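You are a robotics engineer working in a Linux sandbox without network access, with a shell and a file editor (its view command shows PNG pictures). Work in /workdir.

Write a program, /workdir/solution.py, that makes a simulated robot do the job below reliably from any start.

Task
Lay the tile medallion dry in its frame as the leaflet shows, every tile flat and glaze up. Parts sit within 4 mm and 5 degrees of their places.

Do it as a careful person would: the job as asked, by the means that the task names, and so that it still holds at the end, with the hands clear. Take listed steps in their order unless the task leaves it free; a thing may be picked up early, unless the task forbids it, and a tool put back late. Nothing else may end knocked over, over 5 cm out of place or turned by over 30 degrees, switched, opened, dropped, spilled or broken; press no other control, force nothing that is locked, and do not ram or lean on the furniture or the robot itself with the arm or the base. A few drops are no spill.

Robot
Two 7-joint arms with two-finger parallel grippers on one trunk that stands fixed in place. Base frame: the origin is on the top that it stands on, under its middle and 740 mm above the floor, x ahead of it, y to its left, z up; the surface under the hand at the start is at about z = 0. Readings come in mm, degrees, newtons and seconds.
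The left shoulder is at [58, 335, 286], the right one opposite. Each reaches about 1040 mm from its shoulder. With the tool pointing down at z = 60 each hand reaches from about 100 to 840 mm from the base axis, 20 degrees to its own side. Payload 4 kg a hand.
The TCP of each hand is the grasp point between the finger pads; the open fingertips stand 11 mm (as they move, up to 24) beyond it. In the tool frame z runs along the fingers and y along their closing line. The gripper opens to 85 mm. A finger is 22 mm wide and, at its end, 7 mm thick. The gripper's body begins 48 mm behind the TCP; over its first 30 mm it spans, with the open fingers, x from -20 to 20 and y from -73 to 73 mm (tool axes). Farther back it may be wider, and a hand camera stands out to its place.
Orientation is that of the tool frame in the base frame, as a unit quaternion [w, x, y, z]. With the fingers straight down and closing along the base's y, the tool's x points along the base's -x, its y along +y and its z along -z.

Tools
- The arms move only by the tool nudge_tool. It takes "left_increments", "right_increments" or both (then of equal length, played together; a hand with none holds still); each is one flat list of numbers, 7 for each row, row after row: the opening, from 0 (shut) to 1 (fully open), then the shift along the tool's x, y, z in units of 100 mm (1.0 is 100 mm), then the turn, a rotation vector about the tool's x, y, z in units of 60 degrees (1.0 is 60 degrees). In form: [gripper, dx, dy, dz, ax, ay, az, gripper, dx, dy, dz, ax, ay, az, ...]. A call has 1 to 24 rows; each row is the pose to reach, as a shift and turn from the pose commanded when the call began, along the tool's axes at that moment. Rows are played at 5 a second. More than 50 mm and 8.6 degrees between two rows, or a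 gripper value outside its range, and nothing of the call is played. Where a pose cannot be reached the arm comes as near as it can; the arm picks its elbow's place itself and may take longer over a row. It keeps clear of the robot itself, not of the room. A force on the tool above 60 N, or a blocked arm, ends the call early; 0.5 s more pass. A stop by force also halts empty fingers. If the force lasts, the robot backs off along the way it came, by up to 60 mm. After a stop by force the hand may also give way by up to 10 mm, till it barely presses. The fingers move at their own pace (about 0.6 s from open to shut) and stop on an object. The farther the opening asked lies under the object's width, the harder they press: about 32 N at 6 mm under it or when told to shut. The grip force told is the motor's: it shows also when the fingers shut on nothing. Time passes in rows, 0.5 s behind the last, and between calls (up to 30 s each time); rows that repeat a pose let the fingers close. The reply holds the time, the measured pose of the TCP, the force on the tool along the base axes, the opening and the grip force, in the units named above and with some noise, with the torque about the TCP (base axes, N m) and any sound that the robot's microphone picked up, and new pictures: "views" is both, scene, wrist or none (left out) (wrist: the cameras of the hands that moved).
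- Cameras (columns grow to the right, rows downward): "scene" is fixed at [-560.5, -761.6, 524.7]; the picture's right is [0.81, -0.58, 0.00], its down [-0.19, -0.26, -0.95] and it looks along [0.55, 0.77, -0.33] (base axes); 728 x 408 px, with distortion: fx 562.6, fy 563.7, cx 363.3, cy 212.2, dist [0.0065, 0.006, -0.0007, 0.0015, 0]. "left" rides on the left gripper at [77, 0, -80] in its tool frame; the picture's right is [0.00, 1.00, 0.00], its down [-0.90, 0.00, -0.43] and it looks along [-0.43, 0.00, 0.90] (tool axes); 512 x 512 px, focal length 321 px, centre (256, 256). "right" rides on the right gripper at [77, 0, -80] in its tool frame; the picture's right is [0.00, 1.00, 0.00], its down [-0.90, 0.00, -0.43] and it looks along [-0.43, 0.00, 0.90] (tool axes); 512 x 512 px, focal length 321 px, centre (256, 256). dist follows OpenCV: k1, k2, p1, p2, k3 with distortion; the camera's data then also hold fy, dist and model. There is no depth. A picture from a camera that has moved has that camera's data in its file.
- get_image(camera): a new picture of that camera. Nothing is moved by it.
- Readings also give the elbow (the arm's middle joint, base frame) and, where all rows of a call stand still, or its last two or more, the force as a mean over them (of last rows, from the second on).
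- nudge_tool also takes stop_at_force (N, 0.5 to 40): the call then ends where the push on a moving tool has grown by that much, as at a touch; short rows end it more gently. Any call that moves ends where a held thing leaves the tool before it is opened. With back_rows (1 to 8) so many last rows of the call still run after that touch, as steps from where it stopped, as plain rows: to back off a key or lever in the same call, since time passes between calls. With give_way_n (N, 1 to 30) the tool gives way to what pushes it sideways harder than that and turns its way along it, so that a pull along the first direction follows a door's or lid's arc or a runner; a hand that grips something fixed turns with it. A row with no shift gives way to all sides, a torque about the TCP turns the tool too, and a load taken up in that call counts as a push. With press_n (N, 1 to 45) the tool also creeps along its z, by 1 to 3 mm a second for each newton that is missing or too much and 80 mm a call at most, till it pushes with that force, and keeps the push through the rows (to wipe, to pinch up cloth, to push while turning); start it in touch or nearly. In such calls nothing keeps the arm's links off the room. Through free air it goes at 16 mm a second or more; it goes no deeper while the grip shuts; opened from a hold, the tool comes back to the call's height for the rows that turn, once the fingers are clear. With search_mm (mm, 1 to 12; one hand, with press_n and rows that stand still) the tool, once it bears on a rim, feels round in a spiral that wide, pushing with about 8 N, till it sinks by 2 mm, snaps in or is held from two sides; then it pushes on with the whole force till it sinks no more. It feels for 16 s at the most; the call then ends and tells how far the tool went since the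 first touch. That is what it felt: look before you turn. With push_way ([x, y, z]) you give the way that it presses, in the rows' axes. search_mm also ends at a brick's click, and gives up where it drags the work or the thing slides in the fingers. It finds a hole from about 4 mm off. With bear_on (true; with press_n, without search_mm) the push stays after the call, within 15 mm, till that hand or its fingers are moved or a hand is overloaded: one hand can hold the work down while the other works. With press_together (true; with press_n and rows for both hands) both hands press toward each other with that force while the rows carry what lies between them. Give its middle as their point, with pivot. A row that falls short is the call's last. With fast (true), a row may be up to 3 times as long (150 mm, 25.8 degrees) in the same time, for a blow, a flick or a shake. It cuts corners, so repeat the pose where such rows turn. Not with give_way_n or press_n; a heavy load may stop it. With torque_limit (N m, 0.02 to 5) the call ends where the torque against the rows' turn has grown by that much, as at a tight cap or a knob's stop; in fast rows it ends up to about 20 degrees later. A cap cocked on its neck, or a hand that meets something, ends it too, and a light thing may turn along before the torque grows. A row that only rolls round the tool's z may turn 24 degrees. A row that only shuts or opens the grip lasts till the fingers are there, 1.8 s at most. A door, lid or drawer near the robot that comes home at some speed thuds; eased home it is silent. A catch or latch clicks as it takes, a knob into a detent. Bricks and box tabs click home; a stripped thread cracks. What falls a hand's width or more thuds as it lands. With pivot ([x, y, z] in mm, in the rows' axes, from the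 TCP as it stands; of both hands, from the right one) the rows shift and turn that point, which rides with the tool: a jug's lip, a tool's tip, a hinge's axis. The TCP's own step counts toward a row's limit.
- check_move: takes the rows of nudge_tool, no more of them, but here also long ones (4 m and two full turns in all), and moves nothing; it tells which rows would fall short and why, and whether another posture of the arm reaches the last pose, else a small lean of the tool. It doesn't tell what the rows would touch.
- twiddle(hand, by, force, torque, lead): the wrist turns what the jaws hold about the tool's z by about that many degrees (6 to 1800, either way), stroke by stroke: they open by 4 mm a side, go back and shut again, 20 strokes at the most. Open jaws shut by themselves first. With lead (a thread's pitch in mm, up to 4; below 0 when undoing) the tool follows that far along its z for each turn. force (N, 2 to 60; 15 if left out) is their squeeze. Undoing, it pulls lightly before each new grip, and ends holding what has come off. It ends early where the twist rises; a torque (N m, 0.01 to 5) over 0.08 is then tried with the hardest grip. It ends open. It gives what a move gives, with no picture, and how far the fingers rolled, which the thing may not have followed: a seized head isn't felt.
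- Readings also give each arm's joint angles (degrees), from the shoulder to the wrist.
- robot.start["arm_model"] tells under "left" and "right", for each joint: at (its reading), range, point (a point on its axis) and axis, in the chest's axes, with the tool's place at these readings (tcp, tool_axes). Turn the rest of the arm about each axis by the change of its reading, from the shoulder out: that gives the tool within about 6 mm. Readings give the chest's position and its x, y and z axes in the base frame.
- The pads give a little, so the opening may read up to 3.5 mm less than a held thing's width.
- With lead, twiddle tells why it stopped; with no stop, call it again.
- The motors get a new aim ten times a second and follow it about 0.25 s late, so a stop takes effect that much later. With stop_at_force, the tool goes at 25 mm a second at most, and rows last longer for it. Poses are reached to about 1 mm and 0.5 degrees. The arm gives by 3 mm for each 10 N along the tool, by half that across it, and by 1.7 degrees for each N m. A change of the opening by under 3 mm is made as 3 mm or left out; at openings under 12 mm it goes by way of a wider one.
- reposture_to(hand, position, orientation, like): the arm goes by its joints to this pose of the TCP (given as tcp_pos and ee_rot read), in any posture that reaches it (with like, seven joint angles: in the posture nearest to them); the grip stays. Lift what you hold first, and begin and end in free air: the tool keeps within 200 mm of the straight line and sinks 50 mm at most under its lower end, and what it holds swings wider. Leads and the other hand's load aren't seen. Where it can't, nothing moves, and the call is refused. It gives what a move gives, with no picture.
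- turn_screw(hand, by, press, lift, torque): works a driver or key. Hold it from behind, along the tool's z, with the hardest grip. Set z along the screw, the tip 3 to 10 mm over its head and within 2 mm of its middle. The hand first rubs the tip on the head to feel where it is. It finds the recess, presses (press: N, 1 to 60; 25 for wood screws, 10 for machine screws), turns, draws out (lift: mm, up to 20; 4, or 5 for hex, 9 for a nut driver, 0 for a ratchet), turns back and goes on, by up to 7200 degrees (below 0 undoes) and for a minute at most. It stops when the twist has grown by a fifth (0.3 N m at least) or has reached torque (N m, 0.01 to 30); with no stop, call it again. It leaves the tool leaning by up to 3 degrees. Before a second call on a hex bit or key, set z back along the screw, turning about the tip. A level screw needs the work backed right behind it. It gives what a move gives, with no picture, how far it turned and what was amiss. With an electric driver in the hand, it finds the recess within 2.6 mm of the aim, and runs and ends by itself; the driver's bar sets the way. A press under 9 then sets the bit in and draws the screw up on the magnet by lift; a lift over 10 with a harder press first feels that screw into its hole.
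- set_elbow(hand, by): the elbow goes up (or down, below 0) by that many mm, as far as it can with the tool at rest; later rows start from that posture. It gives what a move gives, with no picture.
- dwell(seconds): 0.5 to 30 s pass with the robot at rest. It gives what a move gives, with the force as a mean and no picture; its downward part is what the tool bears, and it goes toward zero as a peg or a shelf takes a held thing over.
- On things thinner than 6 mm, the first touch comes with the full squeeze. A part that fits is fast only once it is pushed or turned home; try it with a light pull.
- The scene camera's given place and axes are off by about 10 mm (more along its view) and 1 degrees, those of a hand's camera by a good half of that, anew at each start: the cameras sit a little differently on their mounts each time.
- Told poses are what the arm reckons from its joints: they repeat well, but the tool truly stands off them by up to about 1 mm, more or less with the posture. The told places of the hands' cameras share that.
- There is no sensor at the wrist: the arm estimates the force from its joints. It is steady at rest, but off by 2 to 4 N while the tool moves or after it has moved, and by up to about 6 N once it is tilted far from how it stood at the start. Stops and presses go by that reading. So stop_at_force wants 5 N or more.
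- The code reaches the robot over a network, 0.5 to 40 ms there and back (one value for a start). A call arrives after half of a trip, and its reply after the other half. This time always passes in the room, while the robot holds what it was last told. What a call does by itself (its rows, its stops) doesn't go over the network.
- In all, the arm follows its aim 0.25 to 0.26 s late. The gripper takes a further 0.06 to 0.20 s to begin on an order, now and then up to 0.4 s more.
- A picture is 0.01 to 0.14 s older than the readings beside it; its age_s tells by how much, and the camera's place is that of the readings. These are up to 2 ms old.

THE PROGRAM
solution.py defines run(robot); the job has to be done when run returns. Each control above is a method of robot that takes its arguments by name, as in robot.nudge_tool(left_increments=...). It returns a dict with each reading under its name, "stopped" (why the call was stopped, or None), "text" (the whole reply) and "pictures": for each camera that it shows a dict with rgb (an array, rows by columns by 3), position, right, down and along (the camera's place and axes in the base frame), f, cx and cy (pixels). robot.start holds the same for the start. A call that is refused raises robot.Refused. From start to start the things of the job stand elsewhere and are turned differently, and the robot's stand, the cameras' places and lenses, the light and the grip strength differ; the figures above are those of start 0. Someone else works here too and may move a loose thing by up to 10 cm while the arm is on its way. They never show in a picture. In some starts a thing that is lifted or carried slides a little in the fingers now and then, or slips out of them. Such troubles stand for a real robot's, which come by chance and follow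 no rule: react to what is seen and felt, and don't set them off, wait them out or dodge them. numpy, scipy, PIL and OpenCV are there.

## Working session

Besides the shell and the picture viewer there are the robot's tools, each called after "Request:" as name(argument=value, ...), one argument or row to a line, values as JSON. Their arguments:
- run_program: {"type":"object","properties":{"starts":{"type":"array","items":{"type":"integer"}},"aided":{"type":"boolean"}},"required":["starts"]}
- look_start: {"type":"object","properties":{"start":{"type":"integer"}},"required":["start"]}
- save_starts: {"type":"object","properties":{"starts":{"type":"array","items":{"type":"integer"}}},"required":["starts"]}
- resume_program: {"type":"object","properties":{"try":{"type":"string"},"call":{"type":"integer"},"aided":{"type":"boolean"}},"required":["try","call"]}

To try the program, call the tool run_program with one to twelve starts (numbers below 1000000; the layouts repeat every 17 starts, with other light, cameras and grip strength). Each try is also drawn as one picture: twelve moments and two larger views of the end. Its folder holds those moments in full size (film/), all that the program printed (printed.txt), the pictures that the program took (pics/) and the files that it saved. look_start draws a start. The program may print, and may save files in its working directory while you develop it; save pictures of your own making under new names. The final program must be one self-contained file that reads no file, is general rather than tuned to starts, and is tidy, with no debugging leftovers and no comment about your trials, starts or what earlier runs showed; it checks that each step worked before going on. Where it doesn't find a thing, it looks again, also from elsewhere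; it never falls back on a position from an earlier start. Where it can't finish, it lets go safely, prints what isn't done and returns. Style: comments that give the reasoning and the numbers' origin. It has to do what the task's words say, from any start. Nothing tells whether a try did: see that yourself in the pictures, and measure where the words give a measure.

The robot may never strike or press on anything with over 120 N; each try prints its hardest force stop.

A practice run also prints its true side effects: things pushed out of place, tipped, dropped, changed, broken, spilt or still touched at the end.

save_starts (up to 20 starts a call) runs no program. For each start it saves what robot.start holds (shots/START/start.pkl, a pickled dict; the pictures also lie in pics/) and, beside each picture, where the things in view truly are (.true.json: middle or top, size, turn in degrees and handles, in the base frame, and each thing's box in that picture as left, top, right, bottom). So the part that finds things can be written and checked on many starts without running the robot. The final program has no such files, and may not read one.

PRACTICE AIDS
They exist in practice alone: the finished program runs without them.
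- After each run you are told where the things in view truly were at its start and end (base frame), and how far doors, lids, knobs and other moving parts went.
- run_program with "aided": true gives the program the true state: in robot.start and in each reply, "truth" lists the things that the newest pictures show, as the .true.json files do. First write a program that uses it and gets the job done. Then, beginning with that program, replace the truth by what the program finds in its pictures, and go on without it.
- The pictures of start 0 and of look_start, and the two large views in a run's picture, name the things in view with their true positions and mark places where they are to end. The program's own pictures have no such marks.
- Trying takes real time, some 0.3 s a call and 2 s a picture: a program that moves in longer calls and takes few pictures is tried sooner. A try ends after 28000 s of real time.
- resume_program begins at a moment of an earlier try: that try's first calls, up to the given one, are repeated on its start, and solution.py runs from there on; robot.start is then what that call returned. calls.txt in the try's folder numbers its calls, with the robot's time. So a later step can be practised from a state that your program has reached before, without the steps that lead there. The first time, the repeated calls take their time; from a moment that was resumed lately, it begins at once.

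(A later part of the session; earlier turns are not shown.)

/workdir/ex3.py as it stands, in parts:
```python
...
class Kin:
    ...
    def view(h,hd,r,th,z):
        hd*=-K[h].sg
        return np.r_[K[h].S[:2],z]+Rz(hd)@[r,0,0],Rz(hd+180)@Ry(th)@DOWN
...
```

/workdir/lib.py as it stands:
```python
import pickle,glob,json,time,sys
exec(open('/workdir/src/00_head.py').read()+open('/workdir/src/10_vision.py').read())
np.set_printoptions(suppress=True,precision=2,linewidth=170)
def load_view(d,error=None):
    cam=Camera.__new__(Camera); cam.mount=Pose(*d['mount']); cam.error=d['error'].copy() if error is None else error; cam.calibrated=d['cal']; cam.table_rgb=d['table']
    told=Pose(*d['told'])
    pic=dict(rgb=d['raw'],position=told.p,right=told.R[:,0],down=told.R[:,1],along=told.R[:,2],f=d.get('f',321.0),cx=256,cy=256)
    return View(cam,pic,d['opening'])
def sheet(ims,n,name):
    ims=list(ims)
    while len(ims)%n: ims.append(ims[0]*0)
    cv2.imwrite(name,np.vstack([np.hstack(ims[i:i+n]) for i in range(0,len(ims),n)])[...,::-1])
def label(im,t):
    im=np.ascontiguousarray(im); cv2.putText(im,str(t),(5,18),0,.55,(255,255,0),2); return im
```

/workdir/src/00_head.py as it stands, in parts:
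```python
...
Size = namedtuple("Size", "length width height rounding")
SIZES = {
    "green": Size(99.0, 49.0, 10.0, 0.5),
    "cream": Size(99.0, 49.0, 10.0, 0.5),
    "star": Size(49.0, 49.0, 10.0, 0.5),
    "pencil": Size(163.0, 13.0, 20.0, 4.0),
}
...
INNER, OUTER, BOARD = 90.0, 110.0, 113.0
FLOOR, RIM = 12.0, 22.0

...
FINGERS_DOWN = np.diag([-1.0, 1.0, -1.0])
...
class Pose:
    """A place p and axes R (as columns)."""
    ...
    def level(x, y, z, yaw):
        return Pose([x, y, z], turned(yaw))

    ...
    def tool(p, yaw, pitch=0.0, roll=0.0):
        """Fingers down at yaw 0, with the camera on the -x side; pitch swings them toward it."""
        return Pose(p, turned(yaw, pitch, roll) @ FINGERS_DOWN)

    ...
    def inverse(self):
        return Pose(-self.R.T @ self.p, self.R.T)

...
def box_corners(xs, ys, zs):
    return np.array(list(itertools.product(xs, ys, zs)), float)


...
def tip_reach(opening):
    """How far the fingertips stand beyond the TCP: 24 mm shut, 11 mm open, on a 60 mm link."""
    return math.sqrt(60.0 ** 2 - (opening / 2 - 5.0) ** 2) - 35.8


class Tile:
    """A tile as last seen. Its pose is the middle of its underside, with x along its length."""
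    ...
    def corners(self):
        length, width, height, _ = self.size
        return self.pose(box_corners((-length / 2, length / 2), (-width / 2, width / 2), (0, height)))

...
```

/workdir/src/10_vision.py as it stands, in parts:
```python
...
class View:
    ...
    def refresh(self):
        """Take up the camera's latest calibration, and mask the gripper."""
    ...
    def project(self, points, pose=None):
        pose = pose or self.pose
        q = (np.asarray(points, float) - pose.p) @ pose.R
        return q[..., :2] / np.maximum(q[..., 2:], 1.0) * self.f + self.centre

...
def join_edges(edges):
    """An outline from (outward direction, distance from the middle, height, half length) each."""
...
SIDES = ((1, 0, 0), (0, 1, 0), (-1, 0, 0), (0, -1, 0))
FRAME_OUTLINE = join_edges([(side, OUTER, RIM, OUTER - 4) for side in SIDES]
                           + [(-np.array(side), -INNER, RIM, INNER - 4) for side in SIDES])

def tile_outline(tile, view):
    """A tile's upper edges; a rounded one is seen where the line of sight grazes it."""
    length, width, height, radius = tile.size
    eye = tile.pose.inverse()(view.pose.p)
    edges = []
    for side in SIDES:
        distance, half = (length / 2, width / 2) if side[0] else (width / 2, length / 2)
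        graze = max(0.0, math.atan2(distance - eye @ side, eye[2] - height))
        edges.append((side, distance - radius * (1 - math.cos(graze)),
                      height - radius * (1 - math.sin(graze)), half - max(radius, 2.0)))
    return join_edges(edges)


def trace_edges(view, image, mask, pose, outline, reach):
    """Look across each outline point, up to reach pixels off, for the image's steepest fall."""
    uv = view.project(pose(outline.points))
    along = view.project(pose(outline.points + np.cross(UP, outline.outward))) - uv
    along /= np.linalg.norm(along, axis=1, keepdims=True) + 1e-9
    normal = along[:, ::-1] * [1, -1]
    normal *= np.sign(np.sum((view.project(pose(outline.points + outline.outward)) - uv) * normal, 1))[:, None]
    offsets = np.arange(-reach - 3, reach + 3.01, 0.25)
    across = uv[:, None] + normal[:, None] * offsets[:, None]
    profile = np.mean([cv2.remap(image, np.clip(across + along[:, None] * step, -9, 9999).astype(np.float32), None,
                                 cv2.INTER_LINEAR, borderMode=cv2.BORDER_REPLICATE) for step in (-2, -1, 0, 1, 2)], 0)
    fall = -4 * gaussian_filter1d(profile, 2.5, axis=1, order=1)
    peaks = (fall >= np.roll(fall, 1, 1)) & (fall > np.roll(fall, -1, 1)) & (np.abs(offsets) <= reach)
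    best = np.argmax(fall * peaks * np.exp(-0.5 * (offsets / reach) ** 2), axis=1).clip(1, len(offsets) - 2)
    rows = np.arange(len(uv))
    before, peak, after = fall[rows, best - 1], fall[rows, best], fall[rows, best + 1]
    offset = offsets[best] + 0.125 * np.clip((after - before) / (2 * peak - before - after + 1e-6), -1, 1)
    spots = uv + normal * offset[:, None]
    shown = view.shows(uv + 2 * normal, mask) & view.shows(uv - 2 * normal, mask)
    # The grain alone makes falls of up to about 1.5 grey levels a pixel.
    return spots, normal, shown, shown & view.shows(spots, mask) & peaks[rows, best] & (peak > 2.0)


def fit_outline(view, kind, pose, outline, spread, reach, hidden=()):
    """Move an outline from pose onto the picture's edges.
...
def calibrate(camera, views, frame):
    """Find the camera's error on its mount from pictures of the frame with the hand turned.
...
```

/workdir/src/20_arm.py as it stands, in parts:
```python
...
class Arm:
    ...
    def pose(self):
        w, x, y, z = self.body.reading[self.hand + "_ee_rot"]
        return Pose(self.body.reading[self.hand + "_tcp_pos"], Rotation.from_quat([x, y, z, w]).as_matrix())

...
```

View /workdir/v/a.png

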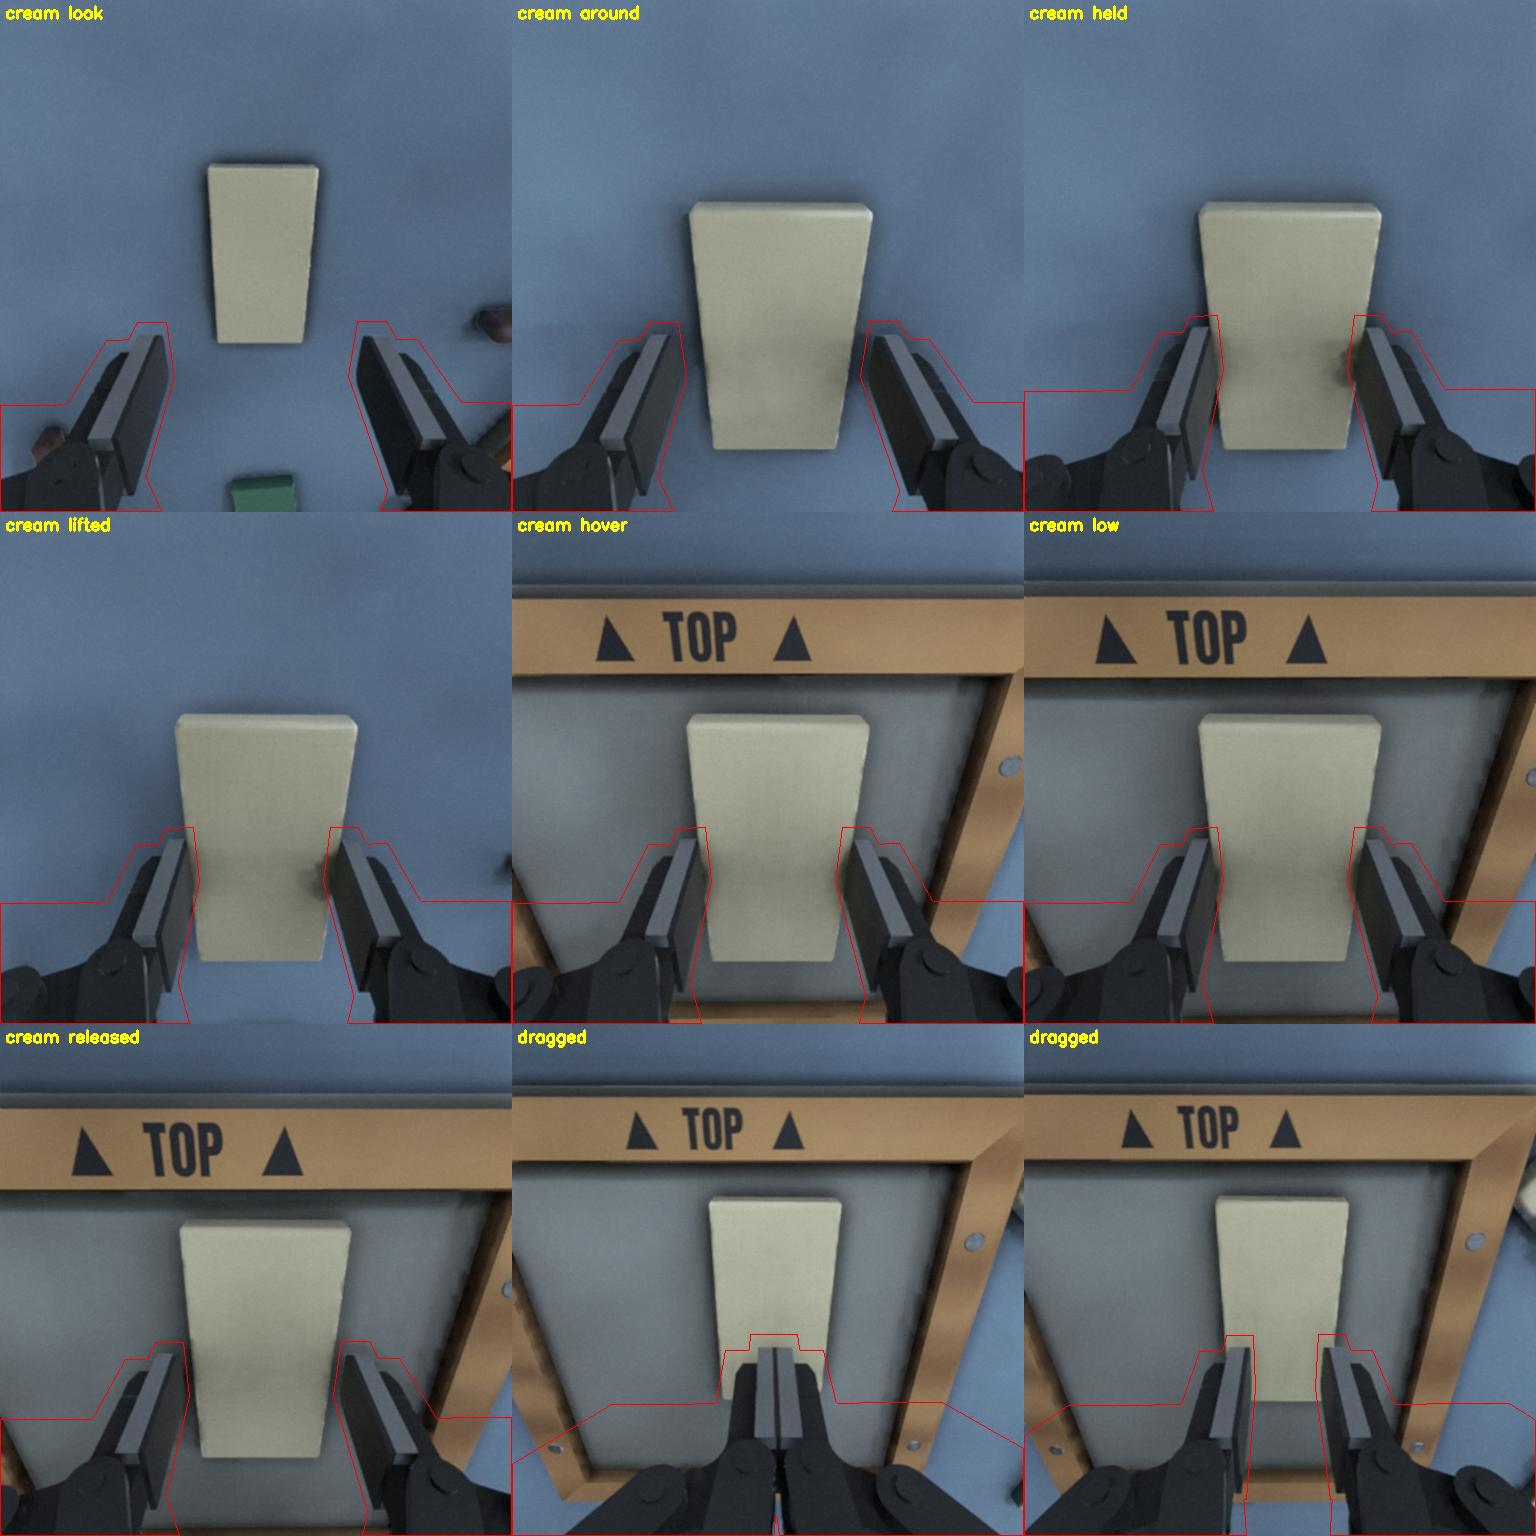

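View /workdir/v/b.png

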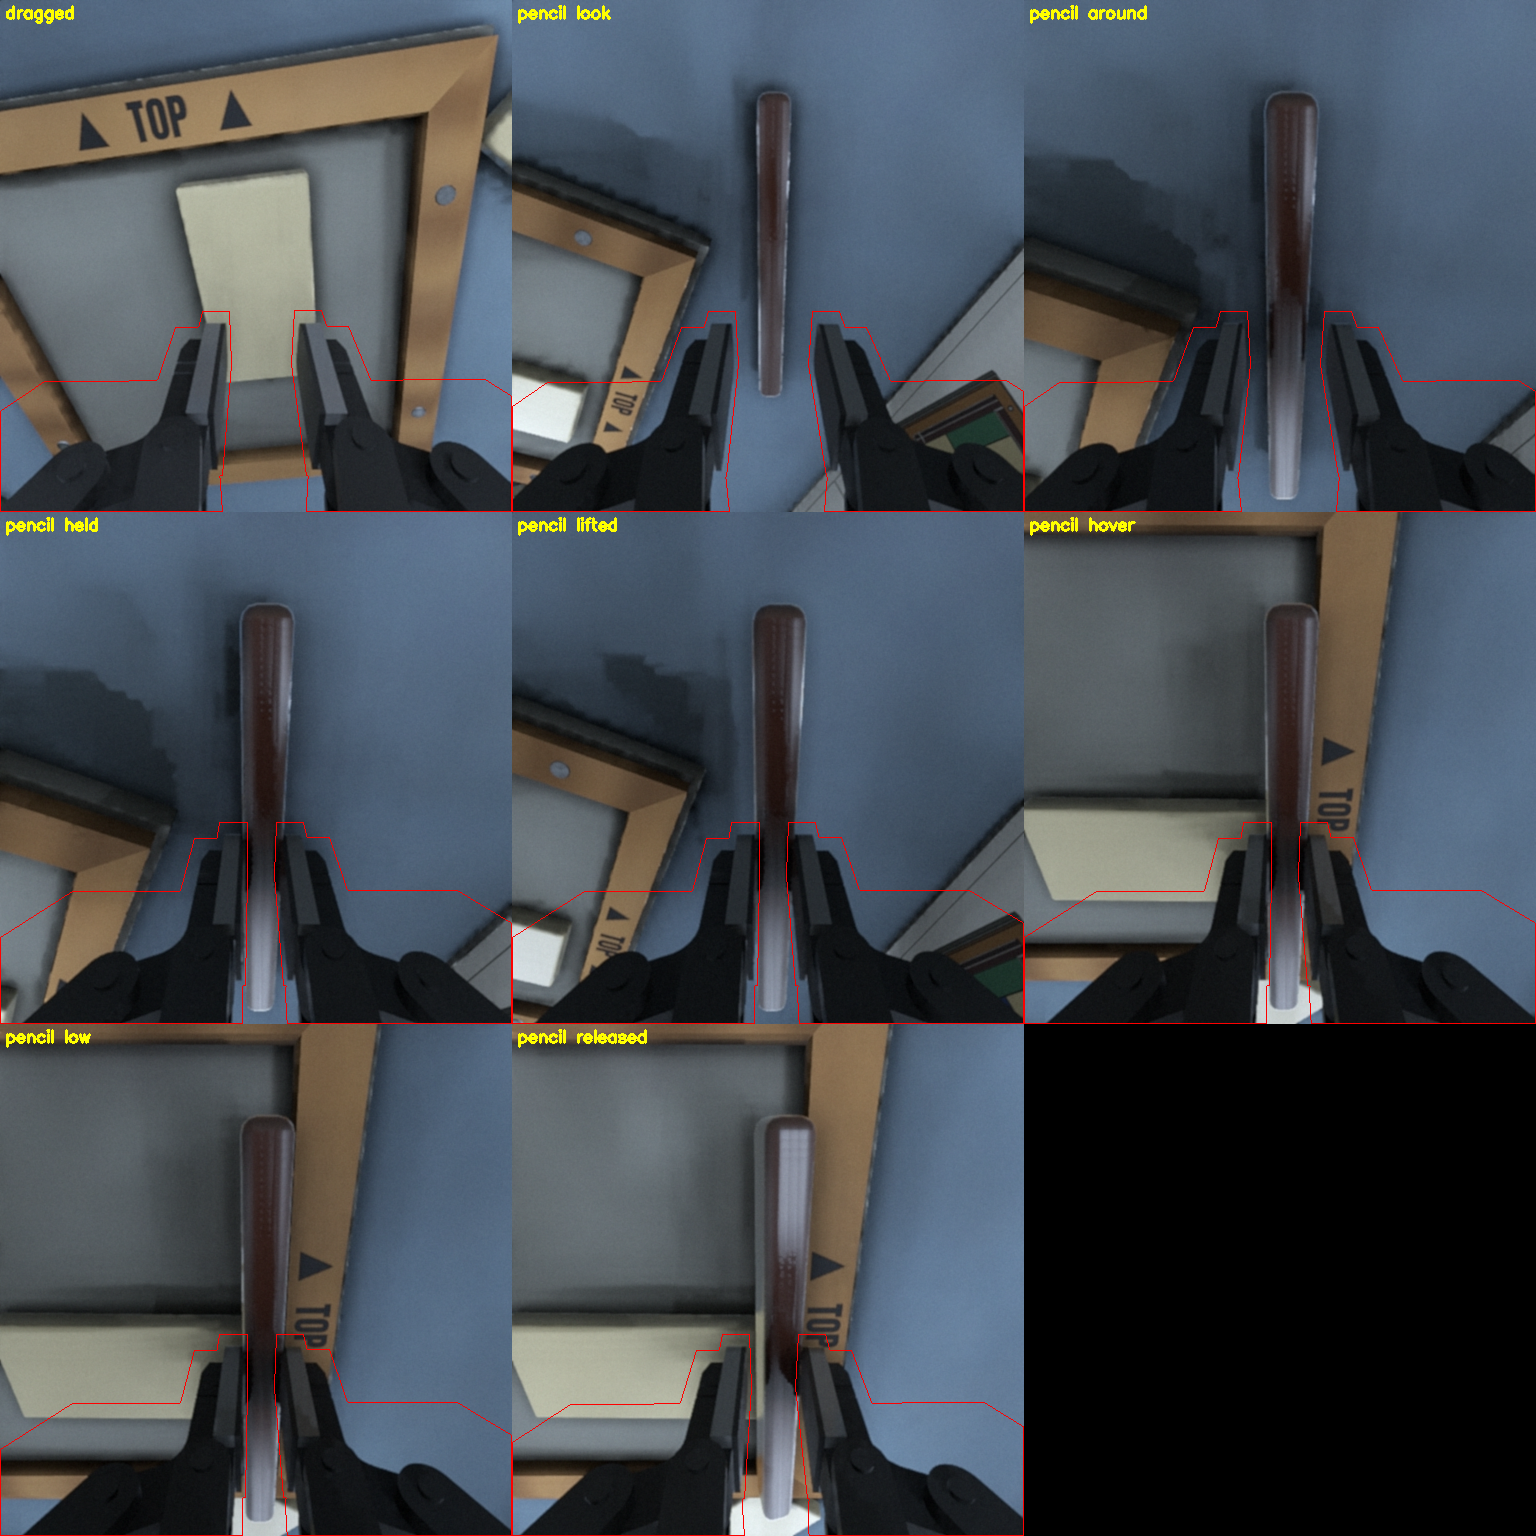

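```bash
cd /workdir; sed -i 's/^FLOOR, RIM = 12.0, 22.0/FLOOR, RIM = 12.0, 20.0/' src/00_head.py; cat >> lib.py <<'E'
def draw(im,view,pts,col,k=1):
    for u in view.project(pts):
        if abs(u).max()<3000: cv2.circle(im,tuple(int(round(c)) for c in ((u+.5)*k-.5)*16),8,col,-1,cv2.LINE_AA,4)
def pe(p):
    return np.r_[p.p,Rotation.from_matrix(p.R).as_euler('ZYX',degrees=True)]
E
cat > t1.py <<'E'
exec(open('lib.py').read())
D=pickle.load(open('runs/008_start17/views.pkl','rb'))
for h,sl in (('right',slice(0,5)),('left',slice(5,10))):
    vs=[load_view(d,np.zeros(6)) for d in D[sl]]; cam=vs[0].camera
    for v in vs: v.camera=cam
    fr=calibrate(cam,vs,Pose.level(309,259,0,-90)); print(h,cam.error,pe(fr))
    for v in vs:
        v.refresh(); f=fit_outline(v,'wood',fr,FRAME_OUTLINE,(3,3,3,1,1,1),6); print('   ',pe(fr.inverse()*f.pose),f.support)
err=cam.error
crops=[]
for d in D[10:]:
    v=load_view(d,err)
    if d['tag'] in('cream held','pencil held','pencil released','cream low'):
        im=cv2.resize(d['raw'],None,fx=3,fy=3,interpolation=cv2.INTER_CUBIC)
        g,t=v.opening/2,tip_reach(v.opening)
        for s in(-1,1): draw(im,v,v.tool(box_corners((-11,11),(s*g,s*(g+7)),(t,t-37.5))),(255,0,0),3)
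        crops.append(im[200:1536,450:1150])
sheet(crops[:3],3,'v/a.png')
E
python3 t1.py
```

```text
right [-2.11 -6.27 -2.26  0.17  0.46 -1.37] [310.37 258.9    0.   -88.3    0.     0.  ]
    [-0.32 -0.26 -0.28  0.02  0.2  -0.1 ] [1.   1.   1.   1.   1.   1.   0.98 1.  ]
    [ 0.51  0.55  0.55 -0.15 -0.52 -0.33] [1.   1.   1.   1.   1.   1.   0.88 1.  ]
    [-0.04 -0.12  0.7   0.    0.44 -0.17] [1.   1.   1.   1.   1.   1.   0.95 1.  ]
    [ 0.15 -1.12 -0.65 -0.    0.13  0.16] [0.99 1.   1.   1.   0.96 1.   1.   1.  ]
    [-0.35  0.58  0.5   0.   -0.02 -0.26] [1.  1.  1.  1.  1.  1.  0.6 1. ]
left [-3.   -7.25 13.34 -0.44  0.33  0.06] [309.3  259.33   0.   -90.69   0.     0.  ]
    [ 0.04  0.16 -0.1   0.05 -0.15 -0.05] [1.   1.   1.   1.   1.   1.   1.   0.63]
    [ 0.07 -0.33  0.39 -0.    0.14  0.01] [1.   1.   1.   1.   1.   1.   0.79 0.89]
    [-0.15  0.13  0.04 -0.02 -0.02 -0.03] [1.   1.   1.   1.   1.   1.   0.93 1.  ]
    [-0.25 -0.09 -0.31 -0.03 -0.07 -0.17] [1.   1.   1.   1.   1.   1.   0.93 0.74]
    [ 0.16  0.19  0.2  -0.    0.05 -0.02] [1.   1.   1.   1.   1.   1.   0.61 1.  ]
```

View /workdir/v/a.png

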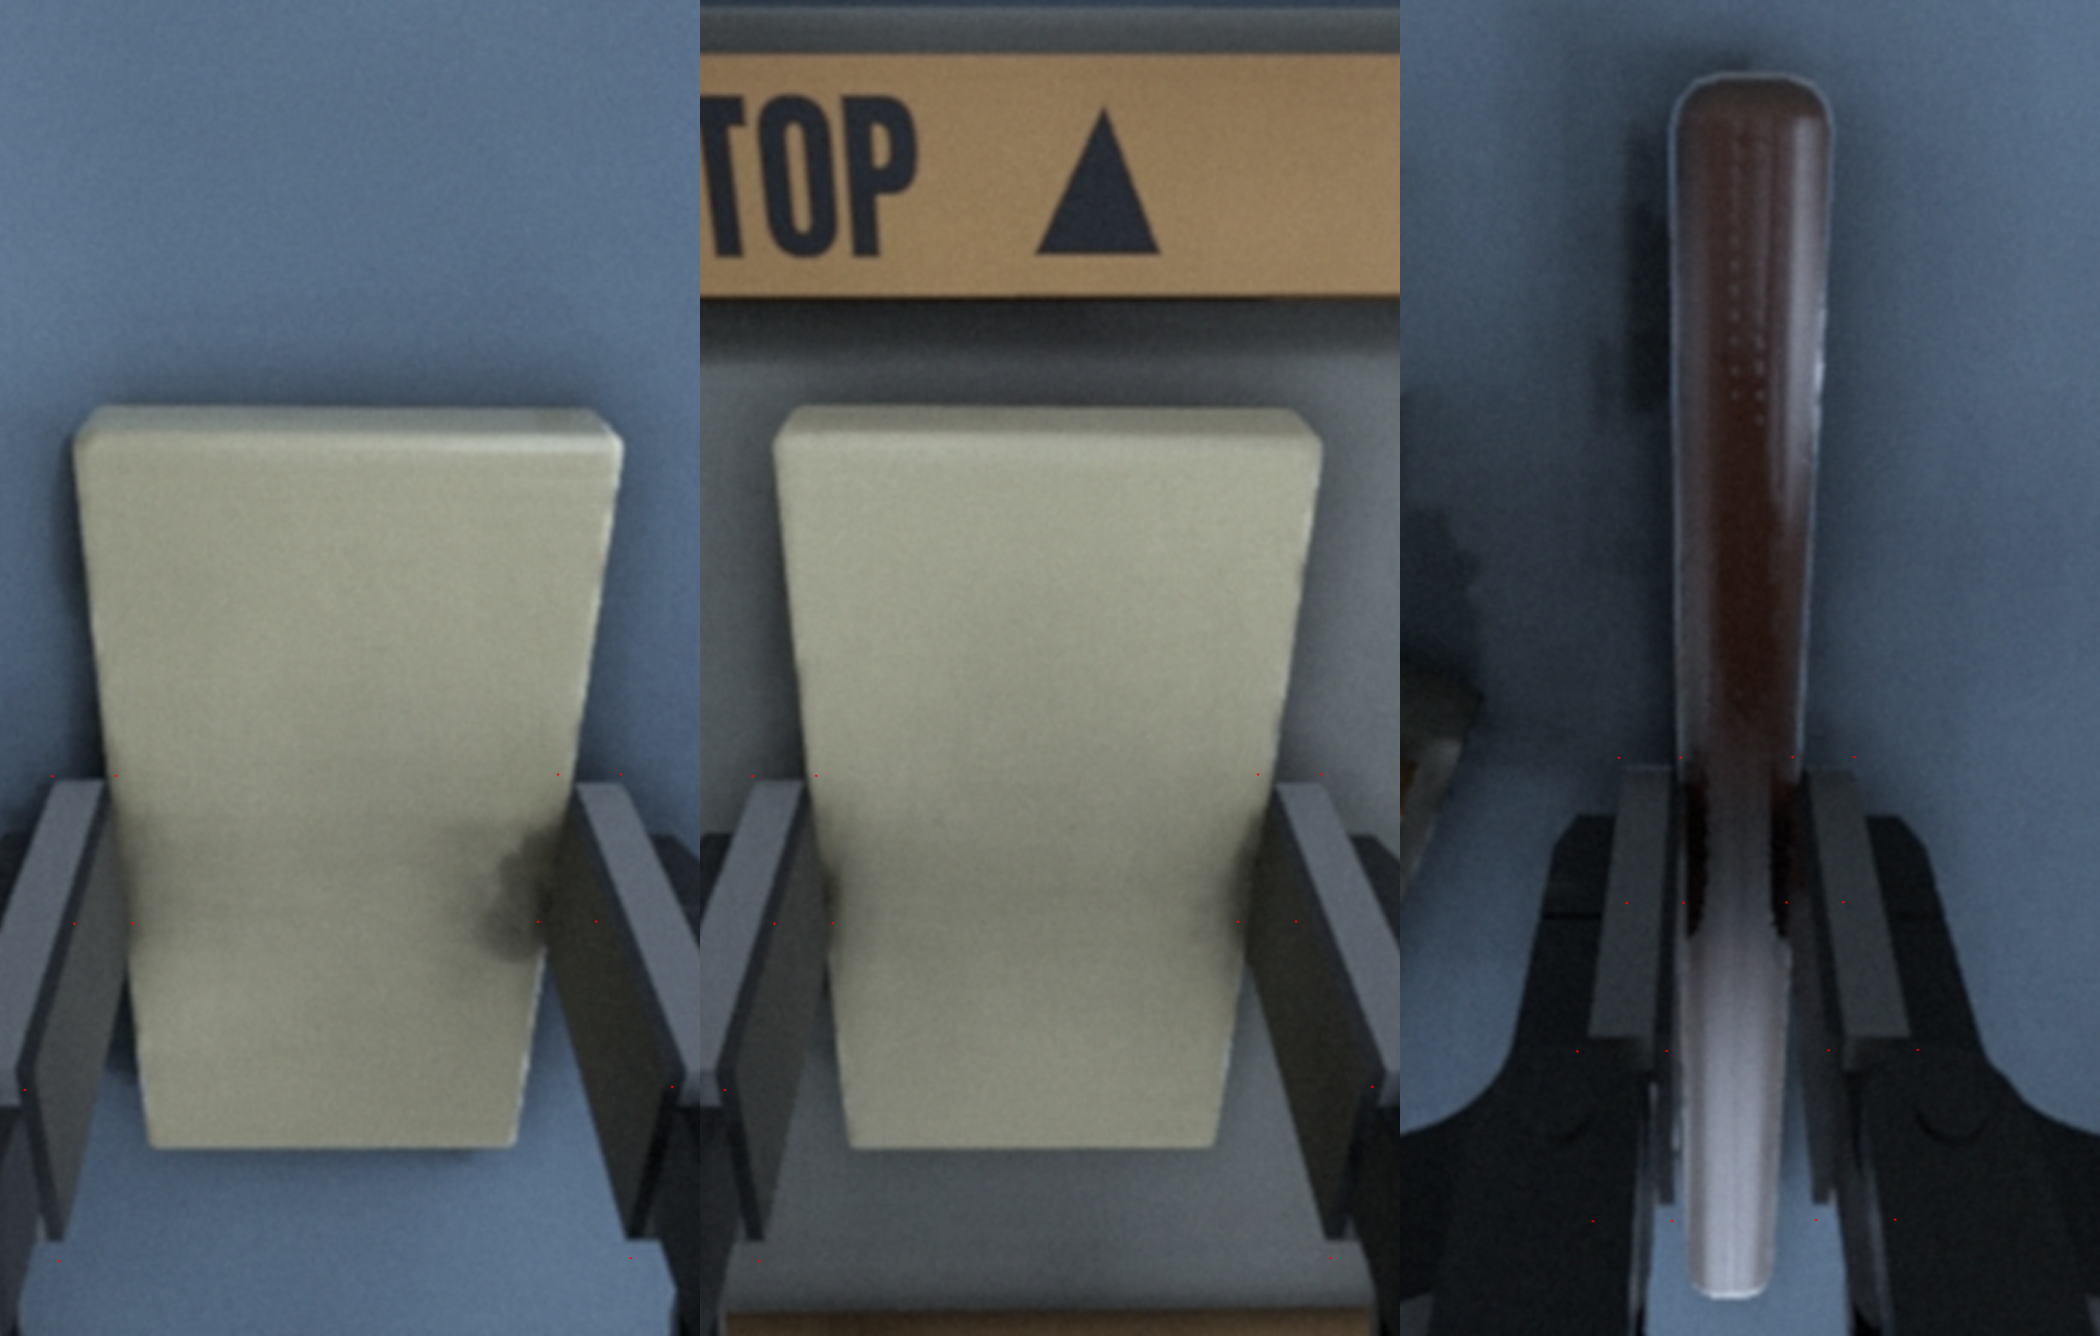

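```bash
cd /workdir; python3 - <<'E'
import re
s=open('src/10_vision.py').read()
old=s[s.index('def tile_outline'):s.index('def trace_edges')]
new='''def tile_outline(tile, view):
    """A tile's silhouette: the foot of a side that faces the camera, else its rounded top edge."""
    length, width, height, radius = tile.size
    eye = tile.pose.inverse()(view.pose.p)
    edges = []
    for side in SIDES:
        distance, half = (length / 2, width / 2) if side[0] else (width / 2, length / 2)
        graze = math.atan2(distance - eye @ side, eye[2] - height)
        if graze < 0:
            edges.append((side, distance, 0.0, half - radius - 1))
        else:
            edges.append((side, distance - radius * (1 - math.cos(graze)),
                          height - radius * (1 - math.sin(graze)), half - radius - 1))
    return join_edges(edges)


'''
open('src/10_vision.py','w').write(s.replace(old,new))
E
cat > t2.py <<'E'
exec(open('lib.py').read())
D=pickle.load(open('runs/008_start17/views.pkl','rb'))
err=np.array([-3,-7.25,13.34,-.44,.33,.06]); fr=Pose.level(309.3,259.33,0,-90.69)
for r in (0.5,1.5):
  SIZES['cream']=Size(99,49,10,r)
  ims=[]
  for d in D[10:]:
    v=load_view(d,err); tag=d['tag']; kind='pencil' if 'pencil' in tag else 'cream'
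    if r==.5 and kind=='pencil': continue
    w=SIZES[kind].width
    if 'look' in tag or 'around' in tag: P=Pose.level(416,578,0,20) if kind=='cream' else Pose.level(457,373,0,-67)
    elif 'dragged' in tag: P=Pose.level(337,238,12,-1)
    elif 'released' in tag and kind=='cream': P=Pose.level(341,240,12,0)
    else: P=v.tool*Pose([0,0,tip_reach(w)+(5 if kind=='cream' else 11)],FINGERS_DOWN)
    t=Tile(kind,P); o=tile_outline(t,v)
    f=fit_outline(v,kind,P,o,(5,5,3,.1,2,3) if kind=='cream' else (5,5,.3,.1,1,3),12)
    s=f'{tag:16s} {pe(P.inverse()*f.pose)} {f.support} {f.seen}'
    if any(k in tag for k in('hover','low','released','dragged')):
        g=fit_outline(v,'wood',fr,FRAME_OUTLINE,(1.5,1.5,1,.3,.3,.6),8,[Tile(kind,f.pose).corners()]); s+=f'\n      frame {pe(fr.inverse()*g.pose)} {g.support} rel {pe(g.pose.inverse()*f.pose)}'
    print(s)
    im=cv2.resize(d['raw'],None,fx=2,fy=2); 
    for u in f.marks[1]: cv2.circle(im,tuple(int(c) for c in (u+.5)*2),1,(255,0,0),-1)
    if kind=='pencil': ims.append(im[100:,400:660])
sheet(ims,7,'v/a.png')
E
python3 t2.py
```

```text
cream look       [ 0.7  -0.11  0.3  -0.36 -0.54 -0.  ] [1. 1. 1. 1.] [15. 32. 15. 32.]
cream around     [ 0.24  0.03 -0.35 -0.34 -0.06 -0.03] [1. 1. 1. 1.] [15. 32. 15. 32.]
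cream held       [-1.66  0.17 -0.79 -0.43  0.37 -0.01] [1. 1. 1. 1.] [15. 20. 15. 19.]
cream lifted     [-1.63  0.19 -0.91 -0.44  0.33 -0.01] [1. 1. 1. 1.] [15. 20. 15. 19.]
cream hover      [-1.65  0.14 -0.88 -0.47  0.28 -0.02] [1. 1. 1. 1.] [15. 20. 15. 19.]
      frame [ 1.15  0.47 -1.33  0.    0.04 -0.92] [0.73 1.   0.   0.   0.65 1.   1.   0.97] rel [ 18.7   30.22  26.75 -90.49   0.94   0.25]
cream low        [-1.66  0.13 -0.86 -0.48  0.29 -0.02] [1. 1. 1. 1.] [15. 20. 15. 19.]
      frame [ 2.22  0.6  -2.55  0.04  0.09 -0.19] [1. 1. 0. 0. 1. 1. 0. 0.] rel [ 17.43  30.1   20.74 -90.51   0.2    0.3 ]
cream released   [-0.88 -0.79 -0.42 -1.13 -0.03 -0.01] [1. 1. 1. 1.] [15. 32. 15. 32.]
      frame [ 2.16  0.7  -2.4   0.01  0.09 -0.19] [1. 1. 0. 0. 1. 1. 0. 0.] rel [17.57 30.31 14.11 89.55 -0.22 -0.1 ]
dragged          [-2.52  0.93 -0.27 -0.19  0.16 -0.  ] [1. 1. 0. 1.] [15. 25.  0. 22.]
      frame [ 1.05  0.81 -1.2  -0.1   0.43 -0.23] [1.   0.65 0.   0.   1.   1.   0.93 0.  ] rel [18.86 24.61 13.17 89.6  -0.07 -0.44]
dragged          [-0.54 -1.9  -0.44 -0.51 -0.18 -0.  ] [1. 1. 1. 1.] [15. 20.  9. 20.]
      frame [ 0.64  0.74 -1.13 -0.09  0.08 -0.58] [1.   1.   0.   1.   1.   1.   0.83 0.87] rel [22.19 26.56 12.98 89.26 -0.76 -0.08]
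dragged          [-2.11 -2.15 -1.04 -0.41 -1.49  0.  ] [1. 1. 1. 1.] [15. 18.  9. 20.]
      frame [ 0.62  1.02 -0.6  -0.13  0.5  -0.44] [1.   0.71 1.   1.   1.   0.98 0.12 1.  ] rel [22.35 24.77 11.95 89.42 -1.94 -0.49]
cream look       [ 0.89 -0.11  1.2  -0.36 -0.61 -0.  ] [1. 1. 1. 1.] [14. 31. 14. 31.]
cream around     [ 0.53  0.05  0.43 -0.36 -0.24 -0.03] [1. 1. 1. 1.] [14. 31. 14. 31.]
cream held       [-1.93  0.17 -0.03 -0.43  0.53 -0.01] [1. 1. 1. 1.] [14. 20. 14. 19.]
cream lifted     [-1.9   0.22 -0.15 -0.4   0.49 -0.01] [1. 1. 1. 1.] [14. 20. 14. 18.]
cream hover      [-1.91  0.15 -0.12 -0.46  0.44 -0.02] [1. 1. 1. 1.] [14. 20. 14. 18.]
      frame [ 1.15  0.47 -1.33  0.    0.04 -0.92] [0.73 1.   0.   0.   0.65 1.   1.   0.97] rel [ 18.71  30.48  27.51 -90.48   1.11   0.25]
cream low        [-1.93  0.15 -0.09 -0.46  0.45 -0.02] [1. 1. 1. 1.] [14. 20. 14. 18.]
      frame [ 2.22  0.6  -2.55  0.04  0.09 -0.19] [1. 1. 0. 0. 1. 1. 0. 0.] rel [ 17.44  30.38  21.51 -90.5    0.36   0.3 ]
cream released   [-0.61 -0.79  0.38 -1.12 -0.2  -0.01] [1. 1. 1. 1.] [14. 31. 14. 31.]
      frame [ 2.16  0.7  -2.4   0.01  0.09 -0.19] [1. 1. 0. 0. 1. 1. 0. 0.] rel [17.57 30.57 14.91 89.56 -0.39 -0.1 ]
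dragged          [-2.33  0.93  0.62 -0.2   0.2  -0.  ] [1.   1.   0.   0.95] [14. 24.  0. 22.]
      frame [ 1.05  0.81 -1.2  -0.1   0.43 -0.23] [1.   0.65 0.   0.   1.   1.   0.93 0.  ] rel [18.85 24.8  14.05 89.58 -0.03 -0.44]
dragged          [-0.35 -1.9   0.38 -0.51 -0.29 -0.  ] [1. 1. 1. 1.] [14. 19.  9. 19.]
      frame [ 0.64  0.74 -1.13 -0.09  0.08 -0.58] [1.   1.   0.   1.   1.   1.   0.83 0.87] rel [22.19 26.75 13.81 89.27 -0.87 -0.08]
dragged          [-1.96 -2.15 -0.24 -0.41 -1.61  0.01] [1. 1. 1. 1.] [14. 17.  9. 19.]
      frame [ 0.62  1.02 -0.6  -0.13  0.5  -0.44] [1.   0.71 1.   1.   1.   0.98 0.12 1.  ] rel [22.34 24.92 12.75 89.42 -2.06 -0.49]
pencil look      [ 1.71 -0.14 -0.05 -0.24  0.74 -0.  ] [1. 0. 1. 1.] [ 7. 51.  7. 51.]
pencil around    [ 1.29 -0.08 -0.03 -0.25  0.4  -0.  ] [1.   0.02 1.   0.88] [ 7. 51.  7. 51.]
pencil held      [ 1.68  0.14 -0.08 -0.84  1.15 -0.01] [1.   0.2  1.   0.84] [ 7. 35.  7. 19.]
pencil lifted    [ 1.63 -0.46 -0.08 -0.31  1.21 -0.  ] [1. 1. 1. 0.] [ 7. 36.  7. 19.]
pencil hover     [ 1.64 -0.29 -0.08 -1.23  1.06 -0.01] [1.   0.33 1.   0.63] [ 7. 36.  7. 19.]
      frame [ 0.41  0.03 -0.17  0.16  0.06  0.01] [1. 1. 0. 0. 0. 0. 1. 0.] rel [ 9.04 81.07 25.86 -1.18  0.46 -0.1 ]
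pencil low       [ 1.62 -0.26 -0.08 -1.2   1.07 -0.01] [1.   0.36 1.   0.58] [ 7. 36.  7. 19.]
      frame [ 0.24 -0.1  -0.3   0.1   0.02 -0.05] [1. 1. 0. 0. 0. 0. 1. 0.] rel [ 9.26 81.12 22.9  -1.1   0.55 -0.09]
pencil released  [ 1.77 -0.22 -0.11  1.17  1.88  0.02] [1.   0.37 0.71 0.1 ] [ 7. 51.  7. 50.]
      frame [ 0.24 -0.05 -0.18  0.12  0.01 -0.04] [0.5  1.   0.   0.   1.   0.11 1.   0.  ] rel [ 9.44 81.26 22.83  1.24  1.37 -0.08]
```

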